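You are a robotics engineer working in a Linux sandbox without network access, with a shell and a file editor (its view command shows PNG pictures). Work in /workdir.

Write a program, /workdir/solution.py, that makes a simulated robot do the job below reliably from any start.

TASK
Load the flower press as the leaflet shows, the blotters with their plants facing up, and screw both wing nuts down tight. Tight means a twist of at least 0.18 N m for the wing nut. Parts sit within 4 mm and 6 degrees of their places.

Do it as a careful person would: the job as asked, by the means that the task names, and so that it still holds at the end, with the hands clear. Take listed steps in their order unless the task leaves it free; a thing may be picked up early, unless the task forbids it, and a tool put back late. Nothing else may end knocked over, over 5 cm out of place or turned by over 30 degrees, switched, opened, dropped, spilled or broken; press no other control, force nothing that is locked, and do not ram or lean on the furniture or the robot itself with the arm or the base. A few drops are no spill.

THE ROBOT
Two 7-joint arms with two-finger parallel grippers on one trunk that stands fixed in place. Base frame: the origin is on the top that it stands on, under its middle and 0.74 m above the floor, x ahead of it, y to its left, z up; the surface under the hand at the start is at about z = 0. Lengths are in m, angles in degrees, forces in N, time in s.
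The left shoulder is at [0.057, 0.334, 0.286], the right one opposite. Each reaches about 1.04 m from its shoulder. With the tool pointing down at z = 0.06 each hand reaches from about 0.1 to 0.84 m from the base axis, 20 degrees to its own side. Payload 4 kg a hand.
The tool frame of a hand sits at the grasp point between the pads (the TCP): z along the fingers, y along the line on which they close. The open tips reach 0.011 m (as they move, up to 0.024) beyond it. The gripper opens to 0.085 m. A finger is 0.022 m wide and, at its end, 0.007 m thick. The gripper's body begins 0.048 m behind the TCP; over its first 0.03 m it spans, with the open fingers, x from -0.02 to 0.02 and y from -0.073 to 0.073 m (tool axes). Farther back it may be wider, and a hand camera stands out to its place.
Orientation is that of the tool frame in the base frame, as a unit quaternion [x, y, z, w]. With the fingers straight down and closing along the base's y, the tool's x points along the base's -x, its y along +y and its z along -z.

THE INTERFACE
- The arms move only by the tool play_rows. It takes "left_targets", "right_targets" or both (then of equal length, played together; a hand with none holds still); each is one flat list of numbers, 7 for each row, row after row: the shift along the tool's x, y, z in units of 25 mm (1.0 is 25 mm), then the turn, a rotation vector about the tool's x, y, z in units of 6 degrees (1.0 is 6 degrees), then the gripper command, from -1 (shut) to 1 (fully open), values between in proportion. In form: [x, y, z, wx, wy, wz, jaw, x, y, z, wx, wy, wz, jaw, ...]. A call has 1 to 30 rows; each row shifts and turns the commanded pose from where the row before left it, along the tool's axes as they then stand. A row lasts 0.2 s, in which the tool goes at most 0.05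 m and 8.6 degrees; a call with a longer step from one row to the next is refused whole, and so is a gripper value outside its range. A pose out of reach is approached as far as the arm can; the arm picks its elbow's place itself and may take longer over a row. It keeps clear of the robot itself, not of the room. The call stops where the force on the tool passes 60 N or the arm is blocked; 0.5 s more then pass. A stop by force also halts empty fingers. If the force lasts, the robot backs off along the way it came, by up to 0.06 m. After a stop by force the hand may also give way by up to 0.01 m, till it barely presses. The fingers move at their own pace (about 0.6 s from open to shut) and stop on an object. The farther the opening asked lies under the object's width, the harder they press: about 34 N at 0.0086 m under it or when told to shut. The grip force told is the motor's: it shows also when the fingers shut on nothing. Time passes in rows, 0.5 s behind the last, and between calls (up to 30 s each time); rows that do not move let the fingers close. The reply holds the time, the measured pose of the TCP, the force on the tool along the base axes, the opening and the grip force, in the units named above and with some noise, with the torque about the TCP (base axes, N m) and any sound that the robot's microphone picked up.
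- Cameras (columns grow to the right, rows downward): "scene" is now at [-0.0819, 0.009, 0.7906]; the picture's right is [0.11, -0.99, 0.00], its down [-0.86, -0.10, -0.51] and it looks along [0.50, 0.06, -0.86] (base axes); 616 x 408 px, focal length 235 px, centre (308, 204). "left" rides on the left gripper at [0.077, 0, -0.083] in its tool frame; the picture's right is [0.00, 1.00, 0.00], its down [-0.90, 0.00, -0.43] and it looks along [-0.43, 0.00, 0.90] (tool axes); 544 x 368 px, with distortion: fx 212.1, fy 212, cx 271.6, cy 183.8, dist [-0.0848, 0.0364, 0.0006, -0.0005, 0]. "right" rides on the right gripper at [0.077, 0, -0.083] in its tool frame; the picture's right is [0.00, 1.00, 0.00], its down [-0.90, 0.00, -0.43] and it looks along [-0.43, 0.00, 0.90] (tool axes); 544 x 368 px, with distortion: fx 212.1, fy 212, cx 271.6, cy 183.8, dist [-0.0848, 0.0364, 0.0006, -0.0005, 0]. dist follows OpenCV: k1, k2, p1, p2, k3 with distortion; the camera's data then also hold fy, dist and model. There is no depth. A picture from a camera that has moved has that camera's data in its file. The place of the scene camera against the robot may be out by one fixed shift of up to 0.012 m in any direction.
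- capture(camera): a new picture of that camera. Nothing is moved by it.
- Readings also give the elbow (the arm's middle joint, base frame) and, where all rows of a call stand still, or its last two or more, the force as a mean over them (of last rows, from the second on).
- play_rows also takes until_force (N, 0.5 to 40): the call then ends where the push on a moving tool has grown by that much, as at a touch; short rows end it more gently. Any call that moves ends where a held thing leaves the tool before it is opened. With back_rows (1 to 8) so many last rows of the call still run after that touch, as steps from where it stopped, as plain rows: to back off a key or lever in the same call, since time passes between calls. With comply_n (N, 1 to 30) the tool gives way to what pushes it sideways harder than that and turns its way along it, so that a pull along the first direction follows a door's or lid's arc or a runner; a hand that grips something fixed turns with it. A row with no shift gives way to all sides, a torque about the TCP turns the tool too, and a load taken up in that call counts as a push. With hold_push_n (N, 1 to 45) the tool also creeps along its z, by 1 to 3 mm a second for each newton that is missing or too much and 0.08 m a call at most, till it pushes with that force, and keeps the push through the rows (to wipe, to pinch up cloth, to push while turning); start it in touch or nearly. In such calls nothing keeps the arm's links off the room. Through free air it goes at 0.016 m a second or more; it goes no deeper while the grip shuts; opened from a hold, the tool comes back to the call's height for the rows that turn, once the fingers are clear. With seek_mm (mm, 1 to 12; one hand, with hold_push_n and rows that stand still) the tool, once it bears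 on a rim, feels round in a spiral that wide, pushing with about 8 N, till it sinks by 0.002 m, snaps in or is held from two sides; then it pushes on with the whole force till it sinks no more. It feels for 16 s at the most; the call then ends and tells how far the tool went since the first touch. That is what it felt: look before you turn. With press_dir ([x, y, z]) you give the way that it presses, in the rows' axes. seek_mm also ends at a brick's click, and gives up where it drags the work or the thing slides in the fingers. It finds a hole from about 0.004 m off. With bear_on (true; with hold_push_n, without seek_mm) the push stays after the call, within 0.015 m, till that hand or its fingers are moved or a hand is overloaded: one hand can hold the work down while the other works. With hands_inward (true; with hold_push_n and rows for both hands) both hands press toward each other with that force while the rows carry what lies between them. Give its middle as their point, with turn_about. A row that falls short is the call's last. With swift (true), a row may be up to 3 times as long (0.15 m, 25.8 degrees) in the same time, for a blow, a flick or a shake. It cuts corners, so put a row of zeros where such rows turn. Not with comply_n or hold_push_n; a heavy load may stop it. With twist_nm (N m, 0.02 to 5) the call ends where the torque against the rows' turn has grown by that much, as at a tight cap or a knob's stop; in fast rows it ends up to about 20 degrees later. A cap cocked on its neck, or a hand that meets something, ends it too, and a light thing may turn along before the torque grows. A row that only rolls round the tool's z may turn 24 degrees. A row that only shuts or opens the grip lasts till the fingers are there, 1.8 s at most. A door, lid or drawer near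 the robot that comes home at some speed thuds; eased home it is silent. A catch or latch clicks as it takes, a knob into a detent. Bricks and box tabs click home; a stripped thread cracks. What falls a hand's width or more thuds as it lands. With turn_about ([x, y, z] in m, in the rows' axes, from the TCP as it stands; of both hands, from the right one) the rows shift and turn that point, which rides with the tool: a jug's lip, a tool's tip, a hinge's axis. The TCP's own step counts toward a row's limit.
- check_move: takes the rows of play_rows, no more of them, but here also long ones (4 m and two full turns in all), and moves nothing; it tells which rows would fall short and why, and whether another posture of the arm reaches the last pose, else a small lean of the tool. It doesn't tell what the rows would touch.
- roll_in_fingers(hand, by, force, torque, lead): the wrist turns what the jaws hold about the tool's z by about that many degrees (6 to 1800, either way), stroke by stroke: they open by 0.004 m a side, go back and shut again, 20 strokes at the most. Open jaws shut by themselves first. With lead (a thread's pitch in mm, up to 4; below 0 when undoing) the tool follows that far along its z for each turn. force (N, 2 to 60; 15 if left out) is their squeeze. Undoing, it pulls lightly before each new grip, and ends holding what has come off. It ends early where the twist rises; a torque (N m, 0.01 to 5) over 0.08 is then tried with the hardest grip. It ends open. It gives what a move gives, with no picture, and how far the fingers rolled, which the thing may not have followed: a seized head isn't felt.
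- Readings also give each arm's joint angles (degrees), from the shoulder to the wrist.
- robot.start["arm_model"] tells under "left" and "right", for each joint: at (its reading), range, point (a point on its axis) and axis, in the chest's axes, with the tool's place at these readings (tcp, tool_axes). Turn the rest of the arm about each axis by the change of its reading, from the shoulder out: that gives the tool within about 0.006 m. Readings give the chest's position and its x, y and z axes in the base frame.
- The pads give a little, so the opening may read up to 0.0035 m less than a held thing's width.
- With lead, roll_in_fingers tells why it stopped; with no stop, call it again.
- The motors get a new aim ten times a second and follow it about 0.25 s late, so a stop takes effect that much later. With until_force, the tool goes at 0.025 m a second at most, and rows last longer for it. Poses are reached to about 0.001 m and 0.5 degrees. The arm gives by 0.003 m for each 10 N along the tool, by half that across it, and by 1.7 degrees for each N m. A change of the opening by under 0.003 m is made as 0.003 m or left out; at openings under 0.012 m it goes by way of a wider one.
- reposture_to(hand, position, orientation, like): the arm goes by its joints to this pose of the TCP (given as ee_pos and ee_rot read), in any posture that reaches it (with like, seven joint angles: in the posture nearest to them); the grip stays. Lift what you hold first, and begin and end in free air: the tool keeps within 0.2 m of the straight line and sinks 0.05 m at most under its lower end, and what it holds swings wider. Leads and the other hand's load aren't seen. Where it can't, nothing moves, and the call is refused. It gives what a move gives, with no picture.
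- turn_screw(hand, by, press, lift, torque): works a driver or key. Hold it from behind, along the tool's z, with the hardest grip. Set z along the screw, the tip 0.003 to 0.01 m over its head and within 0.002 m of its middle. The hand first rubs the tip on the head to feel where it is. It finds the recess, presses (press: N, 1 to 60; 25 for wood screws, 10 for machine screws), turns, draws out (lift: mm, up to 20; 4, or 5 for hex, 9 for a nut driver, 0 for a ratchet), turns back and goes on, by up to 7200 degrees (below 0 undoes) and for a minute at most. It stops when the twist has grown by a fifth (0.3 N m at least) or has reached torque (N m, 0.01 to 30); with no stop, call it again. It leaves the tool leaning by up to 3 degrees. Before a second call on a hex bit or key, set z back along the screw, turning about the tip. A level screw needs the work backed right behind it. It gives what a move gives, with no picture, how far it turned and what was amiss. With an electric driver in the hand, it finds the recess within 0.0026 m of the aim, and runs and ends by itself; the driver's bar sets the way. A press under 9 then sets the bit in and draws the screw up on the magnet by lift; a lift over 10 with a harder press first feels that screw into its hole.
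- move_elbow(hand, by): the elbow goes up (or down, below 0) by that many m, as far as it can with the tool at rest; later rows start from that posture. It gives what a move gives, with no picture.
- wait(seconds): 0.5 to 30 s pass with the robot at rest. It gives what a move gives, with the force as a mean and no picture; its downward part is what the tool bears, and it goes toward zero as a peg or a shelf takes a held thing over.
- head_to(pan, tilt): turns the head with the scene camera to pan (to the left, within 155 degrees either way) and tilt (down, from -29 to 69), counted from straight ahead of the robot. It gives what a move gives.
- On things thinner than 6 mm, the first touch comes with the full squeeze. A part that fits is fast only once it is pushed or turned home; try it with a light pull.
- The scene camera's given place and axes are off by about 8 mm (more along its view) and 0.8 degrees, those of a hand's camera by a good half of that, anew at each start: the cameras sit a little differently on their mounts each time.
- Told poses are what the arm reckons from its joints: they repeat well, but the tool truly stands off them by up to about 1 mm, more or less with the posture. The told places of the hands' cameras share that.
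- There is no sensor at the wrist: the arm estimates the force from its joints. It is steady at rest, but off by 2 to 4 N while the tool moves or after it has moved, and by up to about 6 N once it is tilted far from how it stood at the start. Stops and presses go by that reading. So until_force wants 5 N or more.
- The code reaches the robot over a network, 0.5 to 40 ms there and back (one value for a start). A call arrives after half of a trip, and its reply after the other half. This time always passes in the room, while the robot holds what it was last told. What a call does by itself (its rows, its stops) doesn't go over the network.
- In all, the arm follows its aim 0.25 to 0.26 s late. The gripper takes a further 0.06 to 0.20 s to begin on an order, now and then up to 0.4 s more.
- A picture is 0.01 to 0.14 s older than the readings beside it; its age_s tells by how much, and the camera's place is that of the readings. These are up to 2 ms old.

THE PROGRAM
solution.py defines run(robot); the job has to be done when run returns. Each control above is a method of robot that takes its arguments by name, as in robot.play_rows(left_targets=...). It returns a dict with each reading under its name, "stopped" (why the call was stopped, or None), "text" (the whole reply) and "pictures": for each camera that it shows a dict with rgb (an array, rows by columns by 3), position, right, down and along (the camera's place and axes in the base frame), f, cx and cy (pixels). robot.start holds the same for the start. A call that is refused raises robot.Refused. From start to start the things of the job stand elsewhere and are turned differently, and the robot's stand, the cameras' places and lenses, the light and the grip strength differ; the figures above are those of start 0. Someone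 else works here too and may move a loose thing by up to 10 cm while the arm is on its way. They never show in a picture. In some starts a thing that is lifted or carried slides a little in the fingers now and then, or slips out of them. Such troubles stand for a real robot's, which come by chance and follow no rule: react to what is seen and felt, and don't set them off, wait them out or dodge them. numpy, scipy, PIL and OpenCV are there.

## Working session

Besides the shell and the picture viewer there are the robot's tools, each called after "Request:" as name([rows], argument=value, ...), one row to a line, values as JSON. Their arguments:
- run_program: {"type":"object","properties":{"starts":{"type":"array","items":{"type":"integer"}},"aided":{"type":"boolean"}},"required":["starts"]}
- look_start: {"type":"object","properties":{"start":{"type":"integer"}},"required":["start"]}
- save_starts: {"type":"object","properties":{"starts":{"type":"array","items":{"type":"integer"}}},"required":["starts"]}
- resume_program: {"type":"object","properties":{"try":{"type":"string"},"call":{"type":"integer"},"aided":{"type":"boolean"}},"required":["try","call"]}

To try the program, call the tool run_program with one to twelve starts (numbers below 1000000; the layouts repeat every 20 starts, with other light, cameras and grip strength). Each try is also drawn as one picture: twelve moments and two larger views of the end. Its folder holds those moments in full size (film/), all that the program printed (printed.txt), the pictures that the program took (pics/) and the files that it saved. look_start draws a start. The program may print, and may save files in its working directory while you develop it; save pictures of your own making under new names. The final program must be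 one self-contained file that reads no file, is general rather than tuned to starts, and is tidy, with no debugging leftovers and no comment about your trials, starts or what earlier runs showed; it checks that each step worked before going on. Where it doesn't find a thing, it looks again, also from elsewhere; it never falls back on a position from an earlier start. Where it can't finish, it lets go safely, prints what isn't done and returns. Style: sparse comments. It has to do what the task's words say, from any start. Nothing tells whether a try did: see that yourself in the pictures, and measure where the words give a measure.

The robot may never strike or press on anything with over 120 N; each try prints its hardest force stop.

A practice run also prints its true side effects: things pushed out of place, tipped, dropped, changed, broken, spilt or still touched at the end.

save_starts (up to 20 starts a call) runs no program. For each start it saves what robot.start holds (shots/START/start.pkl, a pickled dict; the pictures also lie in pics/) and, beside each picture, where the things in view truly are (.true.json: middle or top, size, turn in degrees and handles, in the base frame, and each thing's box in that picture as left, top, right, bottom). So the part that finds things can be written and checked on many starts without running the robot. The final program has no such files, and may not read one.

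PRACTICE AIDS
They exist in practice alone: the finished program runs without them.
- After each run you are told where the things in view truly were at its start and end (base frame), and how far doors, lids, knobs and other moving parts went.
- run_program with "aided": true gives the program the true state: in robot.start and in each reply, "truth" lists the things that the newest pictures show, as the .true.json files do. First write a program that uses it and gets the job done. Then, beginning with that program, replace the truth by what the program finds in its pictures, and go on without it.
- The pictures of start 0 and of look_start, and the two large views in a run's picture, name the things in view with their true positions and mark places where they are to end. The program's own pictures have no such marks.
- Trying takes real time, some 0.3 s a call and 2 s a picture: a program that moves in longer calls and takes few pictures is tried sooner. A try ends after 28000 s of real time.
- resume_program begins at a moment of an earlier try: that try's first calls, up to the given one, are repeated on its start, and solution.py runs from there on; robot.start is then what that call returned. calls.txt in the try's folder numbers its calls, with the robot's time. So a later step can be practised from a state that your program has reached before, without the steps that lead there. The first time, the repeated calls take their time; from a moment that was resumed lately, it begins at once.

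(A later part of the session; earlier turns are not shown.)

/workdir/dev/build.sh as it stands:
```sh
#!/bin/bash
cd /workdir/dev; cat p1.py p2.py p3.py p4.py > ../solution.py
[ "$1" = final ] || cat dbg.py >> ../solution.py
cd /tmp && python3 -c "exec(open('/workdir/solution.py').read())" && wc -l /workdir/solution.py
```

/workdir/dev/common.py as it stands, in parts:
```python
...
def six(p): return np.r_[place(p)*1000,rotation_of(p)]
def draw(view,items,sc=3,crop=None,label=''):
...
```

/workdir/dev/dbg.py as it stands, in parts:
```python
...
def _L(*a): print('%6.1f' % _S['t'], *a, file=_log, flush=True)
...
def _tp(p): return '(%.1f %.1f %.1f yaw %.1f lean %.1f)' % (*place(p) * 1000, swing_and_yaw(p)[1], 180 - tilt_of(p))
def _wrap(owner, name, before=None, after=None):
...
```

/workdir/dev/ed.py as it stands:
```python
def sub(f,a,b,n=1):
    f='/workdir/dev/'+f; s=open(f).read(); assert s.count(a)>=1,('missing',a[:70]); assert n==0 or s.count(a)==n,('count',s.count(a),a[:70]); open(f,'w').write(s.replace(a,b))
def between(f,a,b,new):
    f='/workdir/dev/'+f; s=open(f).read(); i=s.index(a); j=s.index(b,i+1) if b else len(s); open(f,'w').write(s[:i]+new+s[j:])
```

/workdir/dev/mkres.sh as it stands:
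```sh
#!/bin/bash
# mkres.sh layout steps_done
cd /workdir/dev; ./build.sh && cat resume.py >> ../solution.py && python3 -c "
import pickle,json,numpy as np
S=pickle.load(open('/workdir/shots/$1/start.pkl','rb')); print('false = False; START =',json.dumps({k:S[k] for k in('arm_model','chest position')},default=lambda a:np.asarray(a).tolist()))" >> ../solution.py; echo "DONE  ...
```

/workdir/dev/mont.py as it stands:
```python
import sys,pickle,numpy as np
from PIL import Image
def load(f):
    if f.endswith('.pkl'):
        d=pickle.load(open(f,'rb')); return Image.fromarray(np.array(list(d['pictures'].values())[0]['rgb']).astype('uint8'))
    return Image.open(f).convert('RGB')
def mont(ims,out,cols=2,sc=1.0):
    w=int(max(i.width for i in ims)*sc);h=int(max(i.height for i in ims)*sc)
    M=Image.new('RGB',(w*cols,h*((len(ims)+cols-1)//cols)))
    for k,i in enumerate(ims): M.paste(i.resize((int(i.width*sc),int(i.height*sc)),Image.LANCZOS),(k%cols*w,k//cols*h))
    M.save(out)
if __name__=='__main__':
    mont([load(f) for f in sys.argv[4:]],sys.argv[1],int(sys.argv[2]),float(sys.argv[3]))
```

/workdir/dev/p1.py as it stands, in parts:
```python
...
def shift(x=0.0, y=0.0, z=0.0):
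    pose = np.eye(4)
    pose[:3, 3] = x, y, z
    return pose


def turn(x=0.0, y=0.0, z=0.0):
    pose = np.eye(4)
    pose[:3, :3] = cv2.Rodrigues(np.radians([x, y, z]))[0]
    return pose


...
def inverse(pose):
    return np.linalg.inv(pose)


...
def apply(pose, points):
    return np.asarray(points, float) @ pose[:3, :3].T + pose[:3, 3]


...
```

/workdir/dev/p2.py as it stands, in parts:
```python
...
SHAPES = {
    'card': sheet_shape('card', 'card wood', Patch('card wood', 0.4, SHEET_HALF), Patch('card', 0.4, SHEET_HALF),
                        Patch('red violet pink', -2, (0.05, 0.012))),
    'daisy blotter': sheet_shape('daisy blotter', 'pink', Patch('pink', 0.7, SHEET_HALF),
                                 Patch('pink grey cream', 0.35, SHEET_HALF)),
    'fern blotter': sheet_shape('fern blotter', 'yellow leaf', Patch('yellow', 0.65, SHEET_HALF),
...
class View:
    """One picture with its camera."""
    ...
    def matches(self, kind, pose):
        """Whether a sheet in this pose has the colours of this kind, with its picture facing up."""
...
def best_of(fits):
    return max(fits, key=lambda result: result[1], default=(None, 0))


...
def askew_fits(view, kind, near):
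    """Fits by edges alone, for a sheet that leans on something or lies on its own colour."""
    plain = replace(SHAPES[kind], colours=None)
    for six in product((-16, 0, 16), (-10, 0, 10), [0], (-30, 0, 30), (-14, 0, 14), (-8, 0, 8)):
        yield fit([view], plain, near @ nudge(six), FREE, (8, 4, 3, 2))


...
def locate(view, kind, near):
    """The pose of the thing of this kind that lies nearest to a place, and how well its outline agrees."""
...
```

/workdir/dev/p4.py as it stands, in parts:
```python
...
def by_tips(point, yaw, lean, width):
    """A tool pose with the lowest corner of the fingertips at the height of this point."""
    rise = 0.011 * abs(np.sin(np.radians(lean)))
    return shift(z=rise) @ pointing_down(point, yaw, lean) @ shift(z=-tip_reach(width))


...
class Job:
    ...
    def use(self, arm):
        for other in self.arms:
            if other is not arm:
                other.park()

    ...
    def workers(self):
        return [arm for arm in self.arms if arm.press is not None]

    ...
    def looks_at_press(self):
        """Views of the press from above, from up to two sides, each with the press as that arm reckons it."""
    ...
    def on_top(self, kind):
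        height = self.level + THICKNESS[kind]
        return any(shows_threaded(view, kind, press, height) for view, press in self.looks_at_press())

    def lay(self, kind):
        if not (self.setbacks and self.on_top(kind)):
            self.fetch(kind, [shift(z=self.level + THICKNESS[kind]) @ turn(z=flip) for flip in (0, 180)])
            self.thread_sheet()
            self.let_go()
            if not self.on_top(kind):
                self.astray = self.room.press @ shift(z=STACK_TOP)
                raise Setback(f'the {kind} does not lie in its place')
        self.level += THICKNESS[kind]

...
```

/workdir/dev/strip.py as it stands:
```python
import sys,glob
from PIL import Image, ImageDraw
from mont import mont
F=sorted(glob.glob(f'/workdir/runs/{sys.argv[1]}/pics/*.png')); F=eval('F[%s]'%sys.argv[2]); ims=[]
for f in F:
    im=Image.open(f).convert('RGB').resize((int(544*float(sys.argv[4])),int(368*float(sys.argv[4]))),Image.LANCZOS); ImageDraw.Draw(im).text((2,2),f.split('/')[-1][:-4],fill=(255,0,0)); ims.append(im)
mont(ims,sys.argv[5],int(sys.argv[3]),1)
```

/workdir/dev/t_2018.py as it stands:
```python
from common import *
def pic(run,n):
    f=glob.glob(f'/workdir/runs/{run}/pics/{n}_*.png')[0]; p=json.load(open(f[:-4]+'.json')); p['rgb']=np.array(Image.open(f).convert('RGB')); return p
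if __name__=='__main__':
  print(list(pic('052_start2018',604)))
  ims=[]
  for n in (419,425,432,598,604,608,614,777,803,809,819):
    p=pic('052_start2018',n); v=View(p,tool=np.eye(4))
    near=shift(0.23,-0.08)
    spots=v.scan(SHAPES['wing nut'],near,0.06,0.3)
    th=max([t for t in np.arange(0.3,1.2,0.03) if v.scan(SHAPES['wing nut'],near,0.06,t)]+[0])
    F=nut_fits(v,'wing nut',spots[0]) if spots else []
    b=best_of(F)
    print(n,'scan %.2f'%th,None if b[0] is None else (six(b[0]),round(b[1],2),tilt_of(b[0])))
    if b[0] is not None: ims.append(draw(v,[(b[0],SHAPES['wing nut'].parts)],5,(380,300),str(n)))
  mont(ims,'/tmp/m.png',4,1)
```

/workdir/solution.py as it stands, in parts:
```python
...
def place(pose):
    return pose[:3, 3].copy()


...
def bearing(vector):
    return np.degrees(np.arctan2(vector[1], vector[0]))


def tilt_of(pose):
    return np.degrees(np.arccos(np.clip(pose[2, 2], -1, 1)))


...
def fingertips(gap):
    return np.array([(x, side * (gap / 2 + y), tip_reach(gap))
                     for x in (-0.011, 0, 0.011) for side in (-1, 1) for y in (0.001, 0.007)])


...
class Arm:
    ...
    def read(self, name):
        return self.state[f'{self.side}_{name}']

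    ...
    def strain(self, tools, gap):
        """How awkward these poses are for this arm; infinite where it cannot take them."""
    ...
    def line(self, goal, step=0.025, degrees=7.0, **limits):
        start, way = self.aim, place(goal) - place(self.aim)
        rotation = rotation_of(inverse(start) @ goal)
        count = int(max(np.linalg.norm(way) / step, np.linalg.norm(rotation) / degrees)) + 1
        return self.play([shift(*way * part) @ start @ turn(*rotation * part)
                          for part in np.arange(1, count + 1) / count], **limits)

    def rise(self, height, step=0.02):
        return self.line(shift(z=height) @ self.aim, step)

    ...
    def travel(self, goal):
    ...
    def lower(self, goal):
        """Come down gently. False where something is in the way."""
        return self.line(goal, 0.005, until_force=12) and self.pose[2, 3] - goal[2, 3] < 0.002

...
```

Request:
run_program(starts=[3010,3011,3012,3013,3014,3015,3016,3017,3018,3019], aided=false)

```text
start 3010: the program ran to its end; ended at 1579 s after 924 calls; force stops 0; side effects: none; picture: runs/053_start3010/film.png
truly, at the start (base frame, m): corrugated card middle [0.189, 0.721, 0.016], turned -97.0 degrees; daisy blotter middle [0.24, 0.199, 0.016], turned -83.0 degrees; corrugated card middle [0.329, 0.21, 0.016], turned -83.0 degrees; fern blotter middle [0.278, 0.71, 0.016], turned -97.0 degrees; corrugated card middle [0.15, 0.187, 0.016], turned -83.0 degrees; press top board middle [0.446, 0.727, 0.016], turned 166.0 degrees; wing nut middle [0.224, 0.33, 0.009], turned 17.0 degrees; wing nut middle [0.125, 0.563, 0.009], turned 165.0 degrees; round mold tube middle [0.35, -0.02, 0.038], turned -90.0 degrees; six-sided mold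 tube middle [0.245, 0.02, 0.038], turned -98.0 degrees; sheet rest middle [0.278, 0.71, 0.007], turned -97.0 degrees; square mold tube middle [0.255, -0.065, 0.038], turned -78.0 degrees; sheet rest middle [0.24, 0.199, 0.007], turned -83.0 degrees; ark mast middle [0.05, 1.075, 0.068], turned -90.0 degrees; candle mold leaflet middle [0.544, -0.255, 0.133], turned -90.0 degrees; press bottom board middle [0.28, 0.46, 0.032], turned -90.0 degrees
truly, at the end (base frame, m): corrugated card middle [0.282, 0.46, 0.033], turned -90.0 degrees; corrugated card middle [0.28, 0.46, 0.019], turned 90.0 degrees; fern blotter middle [0.28, 0.459, 0.029], turned -90.0 degrees; press top board middle [0.243, 0.482, 0.03], turned -90.0 degrees; wing nut middle [0.224, 0.33, 0.009], turned 17.0 degrees; wing nut middle [0.125, 0.563, 0.009], turned 165.0 degrees; sheet rest middle [0.278, 0.709, 0.007], turned -97.0 degrees; press bottom board middle [0.28, 0.46, 0.032], turned -90.0 degrees
Setback: stopped in row 24 (left hand): the held thing left the tool; the commanded pose is now the measured one
Setback: no top board is to be seen within reach
Setback: no top board is to be seen within reach
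Setback: no top board is to be seen within reach
Setback: no top board is to be seen within reach
Setback: no top board is to be seen within reach
Not done: lay the top board (layer 6); screw down the first wing nut; screw down the second wing nut

start 3011: the program ran to its end; ended at 1026 s after 622 calls; force stops 0; side effects: none; picture: runs/053_start3011/film.png
truly, at the start (base frame, m): corrugated card middle [0.179, 0.273, 0.016], turned -88.0 degrees; daisy blotter middle [0.151, -0.157, 0.016], turned -91.0 degrees; corrugated card middle [0.241, -0.158, 0.016], turned -91.0 degrees; fern blotter middle [0.269, 0.275, 0.016], turned -88.0 degrees; corrugated card middle [0.061, -0.155, 0.016], turned -91.0 degrees; press top board middle [0.359, 0.278, 0.02], turned -88.0 degrees; wing nut middle [0.051, 0.163, 0.009], turned 108.0 degrees; wing nut middle [0.166, 0.068, 0.009], turned 2.0 degrees; flower press leaflet middle [0.538, 0.049, 0.133], turned -86.0 degrees; press bottom board middle [0.28, 0.06, 0.032], turned -90.0 degrees; sheet rest middle [0.269, 0.275, 0.007], turned -88.0 degrees; round mold tube middle [0.35, -0.42, 0.038], turned -90.0 degrees; sheet rest middle [0.151, -0.157, 0.007], turned -91.0 degrees; six-sided mold tube middle [0.245, -0.38, 0.038], turned -98.0 degrees
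truly, at the end (base frame, m): corrugated card middle [0.281, 0.062, 0.033], turned -91.0 degrees; daisy blotter middle [0.281, 0.061, 0.022], turned -91.0 degrees; corrugated card middle [0.28, 0.062, 0.019], turned -90.0 degrees; fern blotter middle [0.28, 0.061, 0.029], turned -90.0 degrees; corrugated card middle [0.28, 0.062, 0.026], turned -91.0 degrees; press top board middle [0.28, 0.062, 0.041], turned -91.0 degrees; wing nut middle [0.28, 0.13, 0.056], turned -21.0 degrees; wing nut middle [0.28, -0.01, 0.056], turned -13.0 degrees; ark mast middle [0.05, 0.675, 0.068], turned -90.0 degrees; cabin roof middle [0.165, 0.73, 0.027], turned -90.0 degrees; mast stand middle [0.05, 0.675, 0.011], turned -90.0 degrees; wick bar middle [0.175, -0.675, 0.007], turned -87.0 degrees; purple peg doll middle [-0.08, 0.705, 0.027], turned 180.0 degrees; blue peg doll middle [-0.08, 0.785, 0.027], turned 180.0 degrees; ark leaflet middle [0.344, 0.85, 0.133], turned -90.0 degrees; wooden giraffe middle [-0.01, 0.918, 0.042], turned -88.0 degrees
A wing nut is down, with a twist of about 0.50 N m.
A wing nut is down, with a twist of about 0.72 N m.
The press is loaded and both wing nuts are tight.

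start 3012: the program ran to its end; ended at 1042 s after 641 calls; force stops 0; side effects: none; picture: runs/053_start3012/film.png
truly, at the start (base frame, m): corrugated card middle [0.241, 0.301, 0.016], turned -98.0 degrees; daisy blotter middle [0.299, -0.251, 0.016], turned -102.0 degrees; corrugated card middle [0.387, -0.27, 0.016], turned -102.0 degrees; fern blotter middle [0.33, 0.289, 0.016], turned -98.0 degrees; corrugated card middle [0.211, -0.233, 0.016], turned -102.0 degrees; press top board middle [0.168, 0.035, 0.006], turned -131.0 degrees; wing nut middle [0.441, 0.06, 0.009], turned 11.0 degrees; wing nut middle [0.149, 0.208, 0.009], turned -146.0 degrees; flower press leaflet middle [0.582, 0.007, 0.133], turned -89.0 degrees; sheet rest middle [0.33, 0.289, 0.007], turned -98.0 degrees; sheet rest middle [0.299, -0.251, 0.007], turned -102.0 degrees; press bottom board middle [0.33, 0.01, 0.032], turned -90.0 degrees; round mold tube middle [0.4, -0.47, 0.038], turned -90.0 degrees; six-sided mold tube middle [0.295, -0.43, 0.038], turned -98.0 degrees; square mold tube middle [0.305, -0.515, 0.038], turned -78.0 degrees
truly, at the end (base frame, m): corrugated card middle [0.33, 0.01, 0.026], turned -91.0 degrees; corrugated card middle [0.33, 0.009, 0.033], turned -90.0 degrees; fern blotter middle [0.33, 0.009, 0.029], turned -91.0 degrees; corrugated card middle [0.331, 0.01, 0.019], turned -90.0 degrees; press top board middle [0.331, 0.011, 0.041], turned -91.0 degrees; wing nut middle [0.33, 0.08, 0.056], turned -10.0 degrees; wing nut middle [0.33, -0.06, 0.056], turned 136.0 degrees; ark mast middle [0.1, 0.625, 0.068], turned -90.0 degrees; mast stand middle [0.1, 0.625, 0.011], turned -90.0 degrees; cabin roof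 middle [0.215, 0.68, 0.027], turned -90.0 degrees; purple peg doll middle [-0.03, 0.655, 0.027], turned 180.0 degrees; blue peg doll middle [-0.03, 0.735, 0.027], turned 180.0 degrees; wooden giraffe middle [0.04, 0.867, 0.042], turned -88.0 degrees; wick bar middle [0.225, -0.725, 0.007], turned -87.0 degrees; wooden sheep middle [-0.035, 0.889, 0.02], turned -97.0 degrees; ark leaflet middle [0.394, 0.8, 0.133], turned -90.0 degrees
A wing nut is down, with a twist of about 0.48 N m.
A wing nut is down, with a twist of about 0.54 N m.
The press is loaded and both wing nuts are tight.

start 3013: the program ran to its end; ended at 983 s after 619 calls; force stops 0; side effects: none; picture: runs/053_start3013/film.png
truly, at the start (base frame, m): corrugated card middle [0.547, 0.406, 0.016], turned -123.0 degrees; daisy blotter middle [0.252, -0.008, 0.016], turned -142.0 degrees; corrugated card middle [0.307, -0.079, 0.016], turned -142.0 degrees; fern blotter middle [0.622, 0.356, 0.016], turned -123.0 degrees; corrugated card middle [0.197, 0.063, 0.016], turned -142.0 degrees; press top board middle [0.508, 0.11, 0.006], turned -119.0 degrees; wing nut middle [0.415, -0.013, 0.009], turned -146.0 degrees; wing nut middle [0.15, 0.239, 0.009], turned 9.0 degrees; flower press leaflet middle [0.604, -0.024, 0.133], turned -135.0 degrees; sheet rest middle [0.252, -0.008, 0.007], turned -142.0 degrees; press bottom board middle [0.417, 0.163, 0.032], turned -135.0 degrees; sheet rest middle [0.622, 0.356, 0.007], turned -123.0 degrees; round mold tube middle [0.127, -0.226, 0.038], turned -135.0 degrees; six-sided mold tube middle [0.081, -0.124, 0.038], turned -143.0 degrees
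truly, at the end (base frame, m): corrugated card middle [0.416, 0.162, 0.033], turned -135.0 degrees; corrugated card middle [0.415, 0.162, 0.019], turned -135.0 degrees; fern blotter middle [0.416, 0.163, 0.029], turned -135.0 degrees; corrugated card middle [0.417, 0.162, 0.026], turned -135.0 degrees; press top board middle [0.416, 0.162, 0.041], turned -135.0 degrees; wing nut middle [0.467, 0.212, 0.056], turned 134.0 degrees; wing nut middle [0.367, 0.113, 0.056], turned -26.0 degrees; candle mold leaflet middle [0.098, -0.529, 0.133], turned -135.0 degrees; wick pin middle [-0.173, -0.527, 0.052], turned -135.0 degrees
A wing nut is down, with a twist of about 0.45 N m.
A wing nut is down, with a twist of about 0.46 N m.
The press is loaded and both wing nuts are tight.

start 3014: the program ran to its end; ended at 883 s after 567 calls; force stops 0; side effects: none; picture: runs/053_start3014/film.png
truly, at the start (base frame, m): corrugated card middle [0.585, 0.502, 0.016], turned -111.0 degrees; daisy blotter middle [0.306, 0.109, 0.016], turned -129.0 degrees; corrugated card middle [0.375, 0.052, 0.016], turned -129.0 degrees; fern blotter middle [0.669, 0.47, 0.016], turned -111.0 degrees; corrugated card middle [0.236, 0.166, 0.016], turned -129.0 degrees; press top board middle [0.389, 0.538, 0.006], turned 81.0 degrees; wing nut middle [0.347, 0.336, 0.009], turned -78.0 degrees; wing nut middle [0.55, 0.142, 0.009], turned 139.0 degrees; sheet rest middle [0.306, 0.109, 0.007], turned -129.0 degrees; six-sided mold tube middle [0.187, -0.018, 0.038], turned -143.0 degrees; flower press leaflet middle [0.645, 0.019, 0.133], turned -136.0 degrees; round mold tube middle [0.233, -0.12, 0.038], turned -135.0 degrees; press bottom board middle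 [0.523, 0.269, 0.032], turned -135.0 degrees; square mold tube middle [0.134, -0.085, 0.038], turned -123.0 degrees
truly, at the end (base frame, m): daisy blotter middle [0.524, 0.268, 0.022], turned -135.0 degrees; corrugated card middle [0.524, 0.268, 0.019], turned -135.0 degrees; fern blotter middle [0.524, 0.268, 0.029], turned -135.0 degrees; corrugated card middle [0.525, 0.268, 0.026], turned -135.0 degrees; press top board middle [0.524, 0.269, 0.041], turned 46.0 degrees; wing nut middle [0.474, 0.22, 0.056], turned -76.0 degrees; wing nut middle [0.573, 0.318, 0.056], turned 101.0 degrees; candle mold leaflet middle [0.204, -0.423, 0.133], turned -135.0 degrees; wick pin middle [-0.067, -0.421, 0.052], turned -135.0 degrees
A wing nut is down, with a twist of about 0.30 N m.
A wing nut is down, with a twist of about 0.44 N m.
The press is loaded and both wing nuts are tight.

start 3015: the program ran to its end; ended at 944 s after 594 calls; force stops 0; side effects: none; picture: runs/053_start3015/film.png
truly, at the start (base frame, m): corrugated card middle [0.264, 0.697, 0.016], turned -101.0 degrees; daisy blotter middle [0.205, 0.168, 0.016], turned -92.0 degrees; corrugated card middle [0.295, 0.164, 0.016], turned -92.0 degrees; fern blotter middle [0.352, 0.68, 0.016], turned -101.0 degrees; corrugated card middle [0.115, 0.171, 0.016], turned -92.0 degrees; press top board middle [0.441, 0.662, 0.02], turned -101.0 degrees; wing nut middle [0.377, 0.439, 0.009], turned -83.0 degrees; wing nut middle [0.407, 0.374, 0.009], turned -100.0 degrees; flower press leaflet middle [0.54, 0.34, 0.133], turned -88.0 degrees; round mold tube middle [0.35, -0.07, 0.038], turned -90.0 degrees; sheet rest middle [0.352, 0.68, 0.007], turned -101.0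 degrees; press bottom board middle [0.28, 0.41, 0.032], turned -90.0 degrees; six-sided mold tube middle [0.245, -0.03, 0.038], turned -98.0 degrees; square mold tube middle [0.255, -0.115, 0.038], turned -78.0 degrees; sheet rest middle [0.205, 0.168, 0.007], turned -92.0 degrees; candle mold leaflet middle [0.544, -0.305, 0.133], turned -90.0 degrees
truly, at the end (base frame, m): corrugated card middle [0.28, 0.409, 0.033], turned -90.0 degrees; daisy blotter middle [0.28, 0.409, 0.022], turned 90.0 degrees; corrugated card middle [0.281, 0.409, 0.019], turned 90.0 degrees; fern blotter middle [0.281, 0.409, 0.029], turned -90.0 degrees; corrugated card middle [0.28, 0.409, 0.026], turned 90.0 degrees; press top board middle [0.279, 0.41, 0.041], turned -90.0 degrees; wing nut middle [0.28, 0.34, 0.056], turned 98.0 degrees; wing nut middle [0.28, 0.48, 0.056], turned 124.0 degrees; sheet rest middle [0.352, 0.68, 0.007], turned -101.0 degrees; ark mast middle [0.05, 1.025, 0.068], turned -90.0 degrees; wick pin middle [0.35, -0.495, 0.052], turned -90.0 degrees
A wing nut is down, with a twist of about 0.48 N m.
A wing nut is down, with a twist of about 0.55 N m.
The press is loaded and both wing nuts are tight.

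start 3016: the program ran to its end; ended at 899 s after 570 calls; force stops 0; side effects: none; picture: runs/053_start3016/film.png
truly, at the start (base frame, m): corrugated card middle [0.586, 0.51, 0.016], turned -117.0 degrees; daisy blotter middle [0.333, 0.09, 0.016], turned -129.0 degrees; corrugated card middle [0.403, 0.033, 0.016], turned -129.0 degrees; fern blotter middle [0.666, 0.469, 0.016], turned -117.0 degrees; corrugated card middle [0.263, 0.146, 0.016], turned -129.0 degrees; press top board middle [0.548, 0.626, 0.006], turned -140.0 degrees; wing nut middle [0.387, 0.313, 0.009], turned -163.0 degrees; wing nut middle [0.507, 0.121, 0.009], turned 67.0 degrees; sheet rest middle [0.333, 0.09, 0.007], turned -129.0 degrees; six-sided mold tube middle [0.187, -0.018, 0.038], turned -143.0 degrees; press bottom board middle [0.523, 0.269, 0.032], turned -135.0 degrees; round mold tube middle [0.233, -0.12, 0.038], turned -135.0 degrees; sheet rest middle [0.666, 0.469, 0.007], turned -117.0 degrees; square mold tube middle [0.134, -0.085, 0.038], turned -123.0 degrees; flower press leaflet middle [0.703, 0.099, 0.133], turned -134.0 degrees
truly, at the end (base frame, m): corrugated card middle [0.523, 0.268, 0.033], turned -135.0 degrees; daisy blotter middle [0.523, 0.268, 0.022], turned -135.0 degrees; corrugated card middle [0.523, 0.268, 0.019], turned -135.0 degrees; fern blotter middle [0.522, 0.268, 0.029], turned -135.0 degrees; corrugated card middle [0.524, 0.267, 0.026], turned -135.0 degrees; press top board middle [0.523, 0.268, 0.041], turned -135.0 degrees; wing nut middle [0.473, 0.219, 0.056], turned 75.0 degrees; wing nut middle [0.573, 0.318, 0.056], turned 83.0 degrees; candle mold leaflet middle [0.204, -0.423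, 0.133], turned -135.0 degrees; wick pin middle [-0.067, -0.421, 0.052], turned -135.0 degrees
A wing nut is down, with a twist of about 0.55 N m.
A wing nut is down, with a twist of about 0.66 N m.
The press is loaded and both wing nuts are tight.

start 3017: the program ran to its end; ended at 1008 s after 620 calls; force stops 0; side effects: none; picture: runs/053_start3017/film.png
truly, at the start (base frame, m): corrugated card middle [0.198, 0.298, 0.016], turned -98.0 degrees; daisy blotter middle [0.302, -0.248, 0.016], turned -75.0 degrees; corrugated card middle [0.39, -0.225, 0.016], turned -75.0 degrees; fern blotter middle [0.287, 0.285, 0.016], turned -98.0 degrees; corrugated card middle [0.215, -0.271, 0.016], turned -75.0 degrees; press top board middle [0.377, 0.273, 0.02], turned -98.0 degrees; wing nut middle [0.43, 0.073, 0.009], turned -93.0 degrees; wing nut middle [0.212, 0.089, 0.009], turned -173.0 degrees; flower press leaflet middle [0.588, -0.035, 0.133], turned -87.0 degrees; round mold tube middle [0.4, -0.47, 0.038], turned -90.0 degrees; press bottom board middle [0.33, 0.01, 0.032], turned -90.0 degrees; sheet rest middle [0.302, -0.248, 0.007], turned -75.0 degrees; six-sided mold tube middle [0.295, -0.43, 0.038], turned -98.0 degrees; sheet rest middle [0.287, 0.285, 0.007], turned -98.0 degrees; square mold tube middle [0.305, -0.515, 0.038], turned -78.0 degrees
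truly, at the end (base frame, m): corrugated card middle [0.331, 0.011, 0.033], turned -90.0 degrees; daisy blotter middle [0.331, 0.011, 0.022], turned -90.0 degrees; corrugated card middle [0.33, 0.011, 0.019], turned -90.0 degrees; fern blotter middle [0.331, 0.011, 0.029], turned -90.0 degrees; corrugated card middle [0.331, 0.011, 0.026], turned -90.0 degrees; press top board middle [0.33, 0.011, 0.041], turned -90.0 degrees; wing nut middle [0.33, 0.08, 0.056], turned 148.0 degrees; wing nut middle [0.33, -0.06, 0.056], turned 116.0 degrees; mast stand middle [0.1, 0.625, 0.011], turned -90.0 degrees; cabin roof middle [0.215, 0.68, 0.027], turned -90.0 degrees; purple peg doll middle [-0.03, 0.655, 0.027], turned 180.0 degrees; wick bar middle [0.225, -0.725, 0.007], turned -87.0 degrees; ark leaflet middle [0.394, 0.8, 0.133], turned -90.0 degrees; square mold tube middle [0.305, -0.515, 0.038], turned -78.0 degrees; six-sided mold tube middle [0.295, -0.43, 0.038], turned -98.0 degrees
A wing nut is down, with a twist of about 0.28 N m.
A wing nut is down, with a twist of about 0.26 N m.
The press is loaded and both wing nuts are tight.

start 3018: the program ran to its end; ended at 1013 s after 631 calls; force stops 0; side effects: none; picture: runs/053_start3018/film.png
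truly, at the start (base frame, m): corrugated card middle [0.222, 0.303, 0.016], turned -101.0 degrees; daisy blotter middle [0.334, -0.251, 0.016], turned -91.0 degrees; corrugated card middle [0.424, -0.253, 0.016], turned -91.0 degrees; fern blotter middle [0.311, 0.286, 0.016], turned -101.0 degrees; corrugated card middle [0.244, -0.249, 0.016], turned -91.0 degrees; press top board middle [0.451, 0.318, 0.017], turned 152.0 degrees; wing nut middle [0.464, -0.033, 0.009], turned 72.0 degrees; sheet rest middle [0.334, -0.251, 0.007], turned -91.0 degrees; round mold tube middle [0.4, -0.47, 0.038], turned -90.0 degrees; flower press leaflet middle [0.598, -0.017, 0.133], turned -89.0 degrees; six-sided mold tube middle [0.295, -0.43, 0.038], turned -98.0 degrees; press bottom board middle [0.33, 0.01, 0.032], turned -90.0 degrees; square mold tube middle [0.305, -0.515, 0.038], turned -78.0 degrees; sheet rest middle [0.311, 0.286, 0.007], turned -101.0 degrees
truly, at the end (base frame, m): corrugated card middle [0.33, 0.01, 0.026], turned -90.0 degrees; daisy blotter middle [0.33, 0.011, 0.022], turned -90.0 degrees; corrugated card middle [0.33, 0.01, 0.019], turned -90.0 degrees; fern blotter middle [0.33, 0.011, 0.029], turned -90.0 degrees; corrugated card middle [0.33, 0.012, 0.033], turned -90.0 degrees; press top board middle [0.329, 0.012, 0.041], turned 90.0 degrees; wing nut middle [0.33, -0.06, 0.056], turned 36.0 degrees; wing nut middle [0.33, 0.08, 0.056], turned -38.0 degrees; mast stand middle [0.1, 0.625, 0.011], turned -90.0 degrees; cabin roof middle [0.215, 0.68, 0.027], turned -90.0 degrees; purple peg doll middle [-0.03, 0.655, 0.027], turned -180.0 degrees; blue peg doll middle [-0.03, 0.735, 0.027], turned -180.0 degrees; wooden giraffe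 middle [0.04, 0.868, 0.042], turned -88.0 degrees; wick bar middle [0.225, -0.725, 0.007], turned -87.0 degrees; wooden sheep middle [-0.035, 0.889, 0.02], turned -97.0 degrees; ark leaflet middle [0.394, 0.8, 0.133], turned -90.0 degrees
A wing nut is down, with a twist of about 0.69 N m.
A wing nut is down, with a twist of about 0.59 N m.
The press is loaded and both wing nuts are tight.

start 3019: the program ran to its end; ended at 1131 s after 735 calls; force stops 0; side effects: none; picture: runs/053_start3019/film.png
truly, at the start (base frame, m): corrugated card middle [0.198, 0.246, 0.016], turned -87.0 degrees; daisy blotter middle [0.272, -0.242, 0.016], turned -111.0 degrees; corrugated card middle [0.356, -0.274, 0.016], turned -111.0 degrees; fern blotter middle [0.288, 0.251, 0.016], turned -87.0 degrees; corrugated card middle [0.188, -0.209, 0.016], turned -111.0 degrees; press top board middle [0.411, 0.233, 0.02], turned -79.0 degrees; wing nut middle [0.446, 0.109, 0.009], turned -152.0 degrees; wing nut middle [0.428, -0.049, 0.009], turned 134.0 degrees; flower press leaflet middle [0.588, 0.004, 0.133], turned -89.0 degrees; sheet rest middle [0.272, -0.242, 0.007], turned -111.0 degrees; round mold tube middle [0.4, -0.47, 0.038], turned -90.0 degrees; press bottom board middle [0.33, 0.01, 0.032], turned -90.0 degrees; six-sided mold tube middle [0.295, -0.43, 0.038], turned -98.0 degrees; sheet rest middle [0.288, 0.251, 0.007], turned -87.0 degrees; square mold tube middle [0.305, -0.515, 0.038], turned -78.0 degrees
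truly, at the end (base frame, m): corrugated card middle [0.331, 0.009, 0.026], turned -91.0 degrees; daisy blotter middle [0.329, 0.012, 0.022], turned -90.0 degrees; corrugated card middle [0.33, 0.011, 0.019], turned -91.0 degrees; fern blotter middle [0.331, 0.01, 0.029], turned -91.0 degrees; corrugated card middle [0.331, 0.011, 0.033], turned -91.0 degrees; press top board middle [0.331, 0.011, 0.041], turned -91.0 degrees; wing nut middle [0.33, -0.06, 0.056], turned 48.0 degrees; wing nut middle [0.33, 0.08, 0.056], turned 77.0 degrees; ark mast middle [0.1, 0.625, 0.068], turned -90.0 degrees; mast stand middle [0.1, 0.625, 0.011], turned -90.0 degrees; cabin roof middle [0.215, 0.68, 0.027], turned -90.0 degrees; purple peg doll middle [-0.03, 0.655, 0.027], turned 180.0 degrees; blue peg doll middle [-0.03, 0.735, 0.027], turned 180.0 degrees; wooden giraffe middle [0.04, 0.867, 0.042], turned -88.0 degrees; wick bar middle [0.225, -0.725, 0.007], turned -87.0 degrees; ark leaflet middle [0.394, 0.8, 0.133], turned -90.0 degrees
Setback: stopped in row 11 (left hand): the held thing left the tool; the commanded pose is now the measured one
Setback: stopped in row 5 (right hand): the held thing left the tool; the commanded pose is now the measured one
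Setback: stopped in row 7 (right hand): the held thing left the tool; the commanded pose is now the measured one
A wing nut is down, with a twist of about 0.50 N m.
A wing nut is down, with a twist of about 0.46 N m.
The press is loaded and both wing nuts are tight.
```

```bash
cd /workdir/dev && python3 strip.py 053_start3010 44:56 4 0.85 /tmp/a.png; for r in 043_start1023 043_start1030 043_start1035 043_start1038; do grep -B4 -E 'grip 0.0440' ../runs/$r/log.txt | grep stroke | grep -vE 'gap 0.012[0-5] ' | sed -E 's/ j \[.*//' ; echo; done | cut -c1-130 | head -50
```

```text
 436.6   stroke True roll -70 z 80.0 gap 0.0119 grip 12.3 M [0.16, 0.36, 0.11] F [1.8, -1.5, -2.1]
 453.9   stroke True roll -70 z 79.7 gap 0.0115 grip 8.3 M [0.14, 0.53, -0.08] F [0.9, -0.1, 0.2]
 471.2   stroke True roll -70 z 78.9 gap 0.0115 grip 8.1 M [0.17, 0.28, -0.2] F [1.2, -0.4, -0.9]
 488.6   stroke True roll -70 z 78.4 gap 0.0115 grip 7.9 M [0.41, 0.34, -0.09] F [1.2, -1.5, -0.6]
 506.1   stroke True roll -70 z 78.3 gap 0.0115 grip 8.1 M [0.15, 0.27, -0.04] F [1.1, 0.1, -1.3]
 523.5   stroke True roll -70 z 77.7 gap 0.0115 grip 7.7 M [0.11, 0.36, -0.12] F [0.7, 0.2, -1.4]
 540.9   stroke True roll -70 z 77.3 gap 0.0115 grip 7.9 M [0.28, 0.08, -0.06] F [-0.1, -1.9, -1.4]
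 558.3   stroke True roll -70 z 76.9 gap 0.0115 grip 8.3 M [0.52, 0.59, -0.06] F [1.5, -1.4, -1.2]
 575.7   stroke True roll -70 z 76.4 gap 0.0115 grip 8.3 M [0.39, 0.08, -0.16] F [-1.0, -1.5, -2.8]
 593.1   stroke True roll -70 z 75.1 gap 0.0115 grip 8.7 M [-0.08, 0.18, -0.02] F [-0.3, 0.3, -2.2]
 610.5   stroke True roll -70 z 75.0 gap 0.0115 grip 7.3 M [0.31, 0.23, -0.02] F [0.1, -1.7, -1.8]
 627.7   stroke True roll -70 z 74.8 gap 0.0119 grip 10.9 M [0.03, 0.31, 0.22] F [-1.5, -0.6, -2.7]
 642.4   stroke False roll 78 z 74.9 gap 0.0133 grip 13.6 M [-0.09, 0.56, 0.27] F [0.5, 0.4, -2.4]
 644.2   stroke True roll 72 z 74.8 gap 0.0148 grip 18.0 M [0.14, 0.32, 0.33] F [-1.8, -2.1, -1.1]
 646.0   stroke True roll 65 z 74.8 gap 0.0151 grip 19.9 M [0.25, 0.26, 0.55] F [-3.2, -2.6, -2.9]
 758.2   stroke True roll -70 z 80.1 gap 0.0115 grip 11.8 M [-0.22, 0.04, 0.15] F [0.9, 1.2, -0.5]
 775.6   stroke True roll -70 z 80.0 gap 0.0115 grip 8.6 M [0.3, 0.14, 0.19] F [1.6, -0.9, -1.1]
 793.0   stroke True roll -70 z 79.2 gap 0.0115 grip 7.7 M [-0.01, 0.03, 0.17] F [0.1, -0.1, -2.5]
 811.0   stroke True roll -70 z 78.4 gap 0.0115 grip 10.6 M [0.07, 0.06, 0.23] F [0.9, -0.3, -2.0]
 828.4   stroke True roll -70 z 78.1 gap 0.0115 grip 8.3 M [0.1, -0.05, 0.24] F [0.3, -0.4, -1.6]
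 845.8   stroke True roll -70 z 77.7 gap 0.0115 grip 8.3 M [0.25, -0.13, 0.16] F [-0.3, -0.7, -0.9]
 863.2   stroke True roll -70 z 77.3 gap 0.0115 grip 8.2 M [0.25, -0.17, 0.17] F [-0.5, -0.8, -2.8]
 880.6   stroke True roll -70 z 76.8 gap 0.0115 grip 8.3 M [0.02, -0.17, 0.22] F [0.2, 1.4, -2.9]
 897.8   stroke True roll -70 z 76.2 gap 0.0115 grip 8.4 M [0.48, 0.08, 0.18] F [1.0, -2.1, -0.6]
 915.2   stroke True roll -70 z 75.9 gap 0.0115 grip 7.8 M [-0.11, 0.12, 0.32] F [0.4, 0.7, -3.1]
 932.6   stroke True roll -70 z 75.2 gap 0.0115 grip 7.9 M [0.42, -0.28, 0.06] F [-1.0, -2.5, -1.0]
 950.0   stroke True roll -70 z 74.7 gap 0.0115 grip 7.8 M [-0.04, 0.05, 0.13] F [1.6, 0.0, -1.6]
 972.9   stroke True roll -83 z 74.3 gap 0.014 grip 15.2 M [0.1, -0.25, 0.67] F [-0.5, -0.4, -3.0]
 974.6   stroke True roll -90 z 74.5 gap 0.0148 grip 17.5 M [0.24, 0.06, 0.8] F [1.1, -2.1, -1.1]
 976.4   stroke True roll -97 z 74.6 gap 0.0151 grip 18.0 M [0.11, 0.16, 0.75] F [2.1, -1.0, -3.3]
 978.1   stroke True roll -104 z 74.7 gap 0.0155 grip 19.9 M [0.41, 0.05, 1.08] F [0.9, -2.1, -3.2]

 417.3   stroke True roll -70 z 80.6 gap 0.0117 grip 8.4 M [-0.2, 0.1, 0.07] F [0.2, 0.6, -1.1]
 434.8   stroke True roll -70 z 79.8 gap 0.0117 grip 8.0 M [0.04, 0.12, 0.06] F [1.6, -0.6, -0.7]
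 452.2   stroke True roll -70 z 79.1 gap 0.0117 grip 8.0 M [0.04, 0.39, 0.17] F [2.7, -1.6, 1.1]
 469.7   stroke True roll -70 z 78.9 gap 0.0117 grip 8.2 M [0.14, 0.06, -0.05] F [0.5, -0.7, -0.4]
 487.1   stroke True roll -70 z 78.1 gap 0.0117 grip 8.9 M [0.19, 0.29, 0.12] F [2.3, -2.5, 0.0]
 504.5   stroke True roll -70 z 77.6 gap 0.0117 grip 7.3 M [0.35, 0.14, 0.03] F [1.2, -2.5, -0.7]
 522.0   stroke True roll -70 z 77.3 gap 0.0117 grip 7.4 M [-0.06, 0.03, 0.02] F [0.0, -0.9, 1.6]
 539.4   stroke True roll -70 z 76.7 gap 0.0117 grip 8.0 M [0.05, 0.16, 0.08] F [1.7, 1.4, 1.1]
 556.8   stroke True roll -70 z 76.8 gap 0.0117 grip 8.5 M [0.02, -0.07, 0.07] F [0.1, 0.0, -1.0]
 574.3   stroke True roll -70 z 75.6 gap 0.0117 grip 8.3 M [0.0, 0.04, -0.02] F [0.7, -0.5, 1.9]
 592.1   stroke True roll -70 z 75.5 gap 0.0117 grip 8.3 M [-0.19, -0.15, 0.06] F [-1.4, -0.5, 0.8]
 609.5   stroke True roll -70 z 74.5 gap 0.0117 grip 8.5 M [0.21, 0.1, 0.03] F [-0.1, -1.3, -0.3]
 629.9   stroke True roll -76 z 74.2 gap 0.0144 grip 14.9 M [-0.15, 0.2, 0.48] F [0.3, 0.1, 0.8]
 632.2   stroke True roll -83 z 74.3 gap 0.0153 grip 18.6 M [0.02, 0.04, 0.48] F [-1.8, -1.9, 0.8]
 634.0   stroke True roll -90 z 74.2 gap 0.0153 grip 18.8 M [-0.16, 0.21, 0.7] F [-0.2, 0.3, -0.5]
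 636.4   stroke True roll -97 z 74.2 gap 0.0156 grip 18.1 M [-0.27, 0.03, 0.65] F [-0.8, 0.4, -0.7]
 707.5   stroke True roll -70 z 80.2 gap 0.0117 grip 8.1 M [-0.05, 0.23, 0.08] F [2.4, -0.5, -0.1]
 724.9   stroke True roll -70 z 79.6 gap 0.0117 grip 8.1 M [0.13, 0.11, 0.01] F [0.5, -0.1, -1.8]
```

View /tmp/a.png

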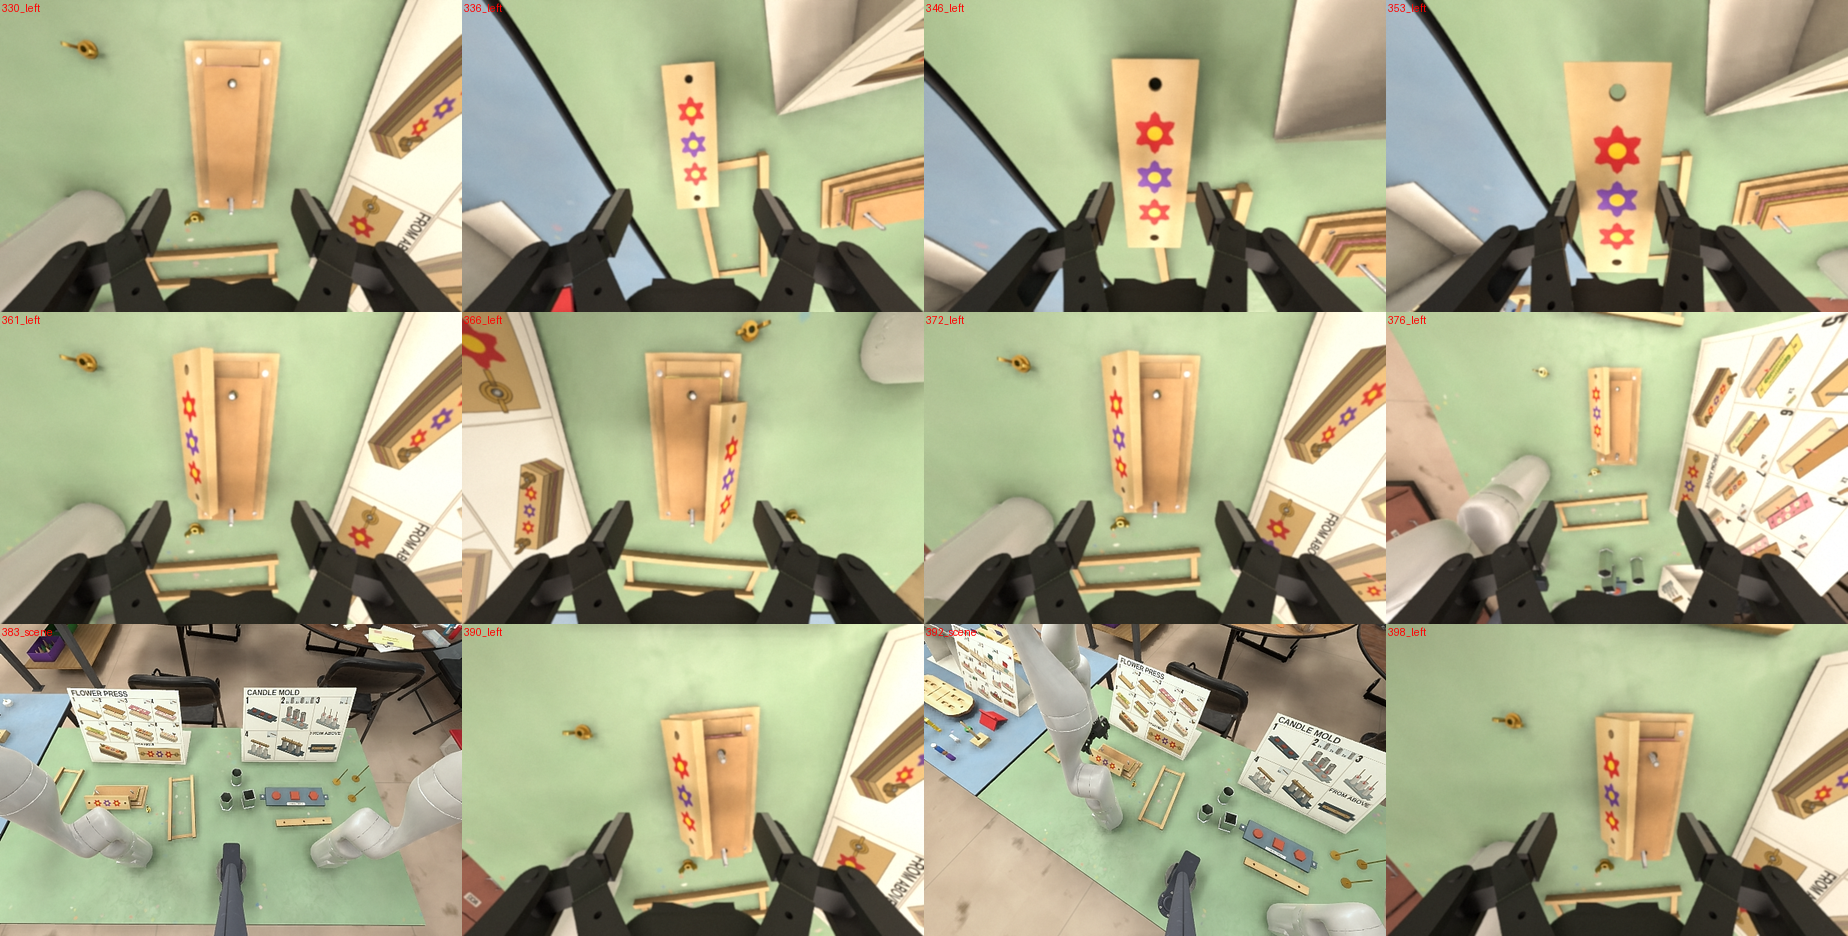

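```bash
cd /workdir/dev && cat fake.py | head -30; cat chaos.py; cat > t_lean.py <<'E'
from t_2018 import *
import time
press=shift(0.28,0.46)@turn(z=-90)
ims=[]
for n in (361,366,372,390):
    v=View(pic('053_start3010',n),tool=np.eye(4)); t=time.time()
    near=press@shift(0,-0.036,0.033)@turn(x=50)
    p,q=locate(v,'top board',near); print(n,q,time.time()-t)
    p,q=best_of(askew_fits(v,'top board',near)); print('  ',six(inverse(press)@p),q,v.matches('top board',p),apply(p,SHAPES['top board'].parts[0])[:,2].min())
    ims.append(draw(v,[(p,SHAPES['top board'].parts)],2,(300,500),str(n)))
mont(ims,'/tmp/m.png',4,1)
E
python3 t_lean.py; grep -n capture ../runs/053_start3010/calls.txt | sed -n 44,47p
```

```text
from common import *
exec(open('/workdir/dev/p3.py').read()+open('/workdir/dev/p4.py').read())
import re
P=lambda x,y,z,a:shift(x/1e3,y/1e3,z/1e3)@turn(z=a)
def job_of(run):
    class R: start=pickle.load(open(f"/workdir/shots/{int(run.split('start')[1])%20}/start.pkl",'rb'))
    j=Job(R); j.use=lambda a:None; Arm.can_reach=lambda *a:True
    for l in open(f'/workdir/runs/{run}/log.txt'):
        if 'calibrated' in l:
            m=re.findall(r'\((\S+) (\S+) (\S+) yaw (\S+)',l)
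            if len(m)==2: j.arms['right' in l].press=j.room.press=P(*map(float,m[0])); j.room.leaflet=P(*map(float,m[1]))
    return j
import random as _rd
_C = dict(done=set(), left=None, job=None, key=None)
_att = Job.attempt
def _attempt(j, step, *what):
    _C.update(job=j, key=(j.level, what), left=None)
    return _att(j, step, *what)
Job.attempt = _attempt
_pl = Arm.play
def _play(a, poses, **k):
    j = _C['job']
    if j and j.carry and j.carry.arm is a and not k and _C.get('travel') and list(_C['n']).count(_C['key']) < CHAOS.get(j.carry.kind, 0) and j.carry.hold.width != WING_SPAN:
        _C['n'].append(_C['key']); i = _rd.randrange(len(poses)); o = a.opening
        if i > 2: _pl(a, poses[:i - 2])
        rows = a.rows(poses[max(i - 2, 0):i + 2]); v = rows[a.side + '_targets']
        for r in range(min(i, 2), len(v) // 7): v[7 * r + 6] = (a.gap + 0.008) / OPEN * 2 - 1
        a.state = a.robot.play_rows(**rows); a.aim = a.pose; a.rest(); a.grip(o)
        _L('CHAOS drop', j.carry.kind, 'row', i, 'of', len(poses), _tp(a.pose)); a.state = {**a.state, 'stopped': 'left'}
        return False
    return _pl(a, poses, **k)
Arm.play = _play
_tv = Arm.travel
def _travel(a, g):
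    _C['travel'] = True
    try: _tv(a, g)
    finally: _C['travel'] = False
Arm.travel = _travel
_run2 = run
def run(robot):
    _C['n'] = []; _rd.seed(float(robot.start['pictures']['scene']['f']))
    Job.tighten = lambda j, s: None
    _run2(robot)
CHAOS = {'card': 1, 'daisy blotter': 1, 'fern blotter': 1, 'top board': 1, 'wing nut': 2}
361 0.9867021276595747 4.333096265792847
   [-20.54 -43.35  27.57  49.48  -0.22  -0.14] 0.9867021276595747 True -0.0009443572093710655
366 0.9779874213836484 4.0721495151519775
   [-26.68 -43.19  26.72  49.39   0.26  -0.55] 0.9779874213836484 True -0.0022579666675018074
372 0.9886363636363642 3.832338571548462
   [-20.75 -43.21  27.49  49.37  -0.18  -0.21] 0.9886363636363642 True -0.0009233227842784311
390 0.9091614906832303 4.1419689655303955
   [-18.41 -43.83  25.14  48.44  -0.89   0.18] 0.9091614906832303 True -0.004300076086852914
311:311 350.7 s capture
317:317 358.3 s capture
325:325 371.6 s capture
329:329 379.2 s capture
```

View /tmp/m.png

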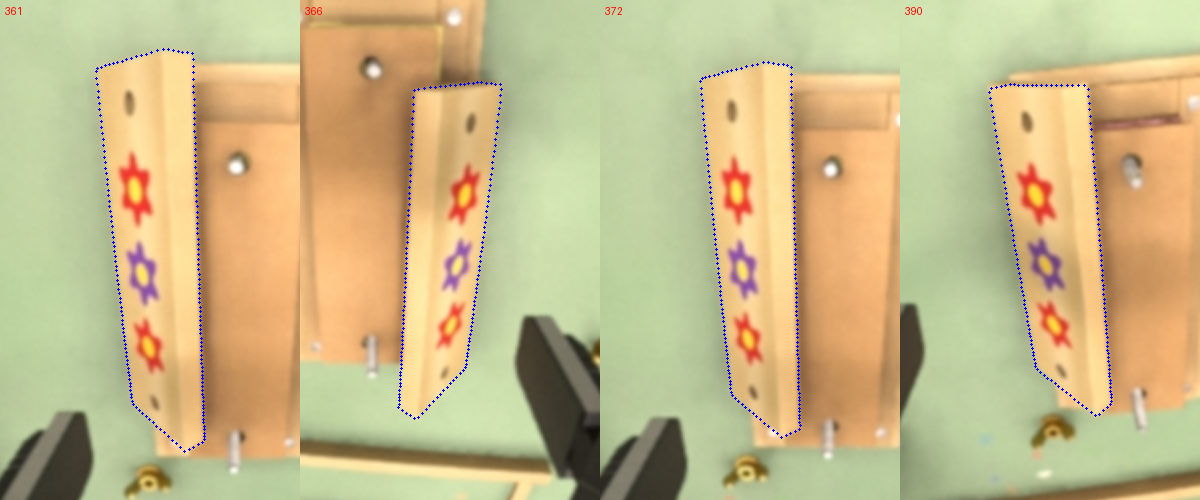

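```bash
cd /workdir/dev && cp p4.py p4_v3.py && python3 - <<'E'
from ed import *
sub('p4.py','''    def lay(self, kind):
        if not (self.setbacks and self.on_top(kind)):
''','''    def flatten(self, kind):
        """A sheet that slipped may lean against the press: draw it downhill under the fingertips."""
        view, press = next(self.looks_at_press())
        pose, agreement = best_of(locate(view, kind, press @ shift(x, side * 0.035, 0.03) @ turn(x=-side * 50))
                                  for x, side in product((-0.05, 0, 0.05), (-1, 1)))
        if agreement < 0.8 or tilt_of(pose) < 30:
            return
        downhill = turn(z=bearing(pose[:, 2]))
        touches = [by_tips(place(pose) + apply(downhill, (0.015, 0, 0)), bearing(pose[:, 2]) + yaw, 0, 0)
                   for yaw in (0, 180)]
        arm, touch = min(product(self.workers(), touches), key=lambda way: way[0].strain([way[1]], 0))
        if arm.strain([touch], 0) < np.inf:
            self.use(arm)
            arm.opening = 0
            arm.travel(shift(z=0.03) @ touch)
            arm.lower(shift(z=-0.015) @ touch)
            away = shift(*apply(downhill, (0.05, 0, 0)))
            arm.line(away @ arm.aim, 0.0018, hold_push_n=8)
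            arm.aim = arm.pose
            arm.rise(0.06)
            self.astray = away @ shift(*place(pose)) @ turn(z=bearing(pose[:, 0]))

    def lay(self, kind):
        if not (self.setbacks and self.on_top(kind)):
            if self.setbacks:
                self.flatten(kind)
''')
E
cat >> dbg.py <<'E'
_wrap(Arm, 'play', after=lambda r, a, p, **k: 'hold_push_n' in k and _L('  push', r, _tp(a.pose), a.read('wrist_force'), a.state['text'][:200].replace('\n', ' ')))
E
./mkres.sh 10 5; cat >> ../solution.py <<'E'
_l1 = Job.lay
def _l2(j, k):
    if k == 'top board': j.setbacks = max(j.setbacks, 1)
    _l1(j, k)
Job.lay = _l2; Job.screw = lambda j, s: None
E
```

```text
1456 /workdir/solution.py
```

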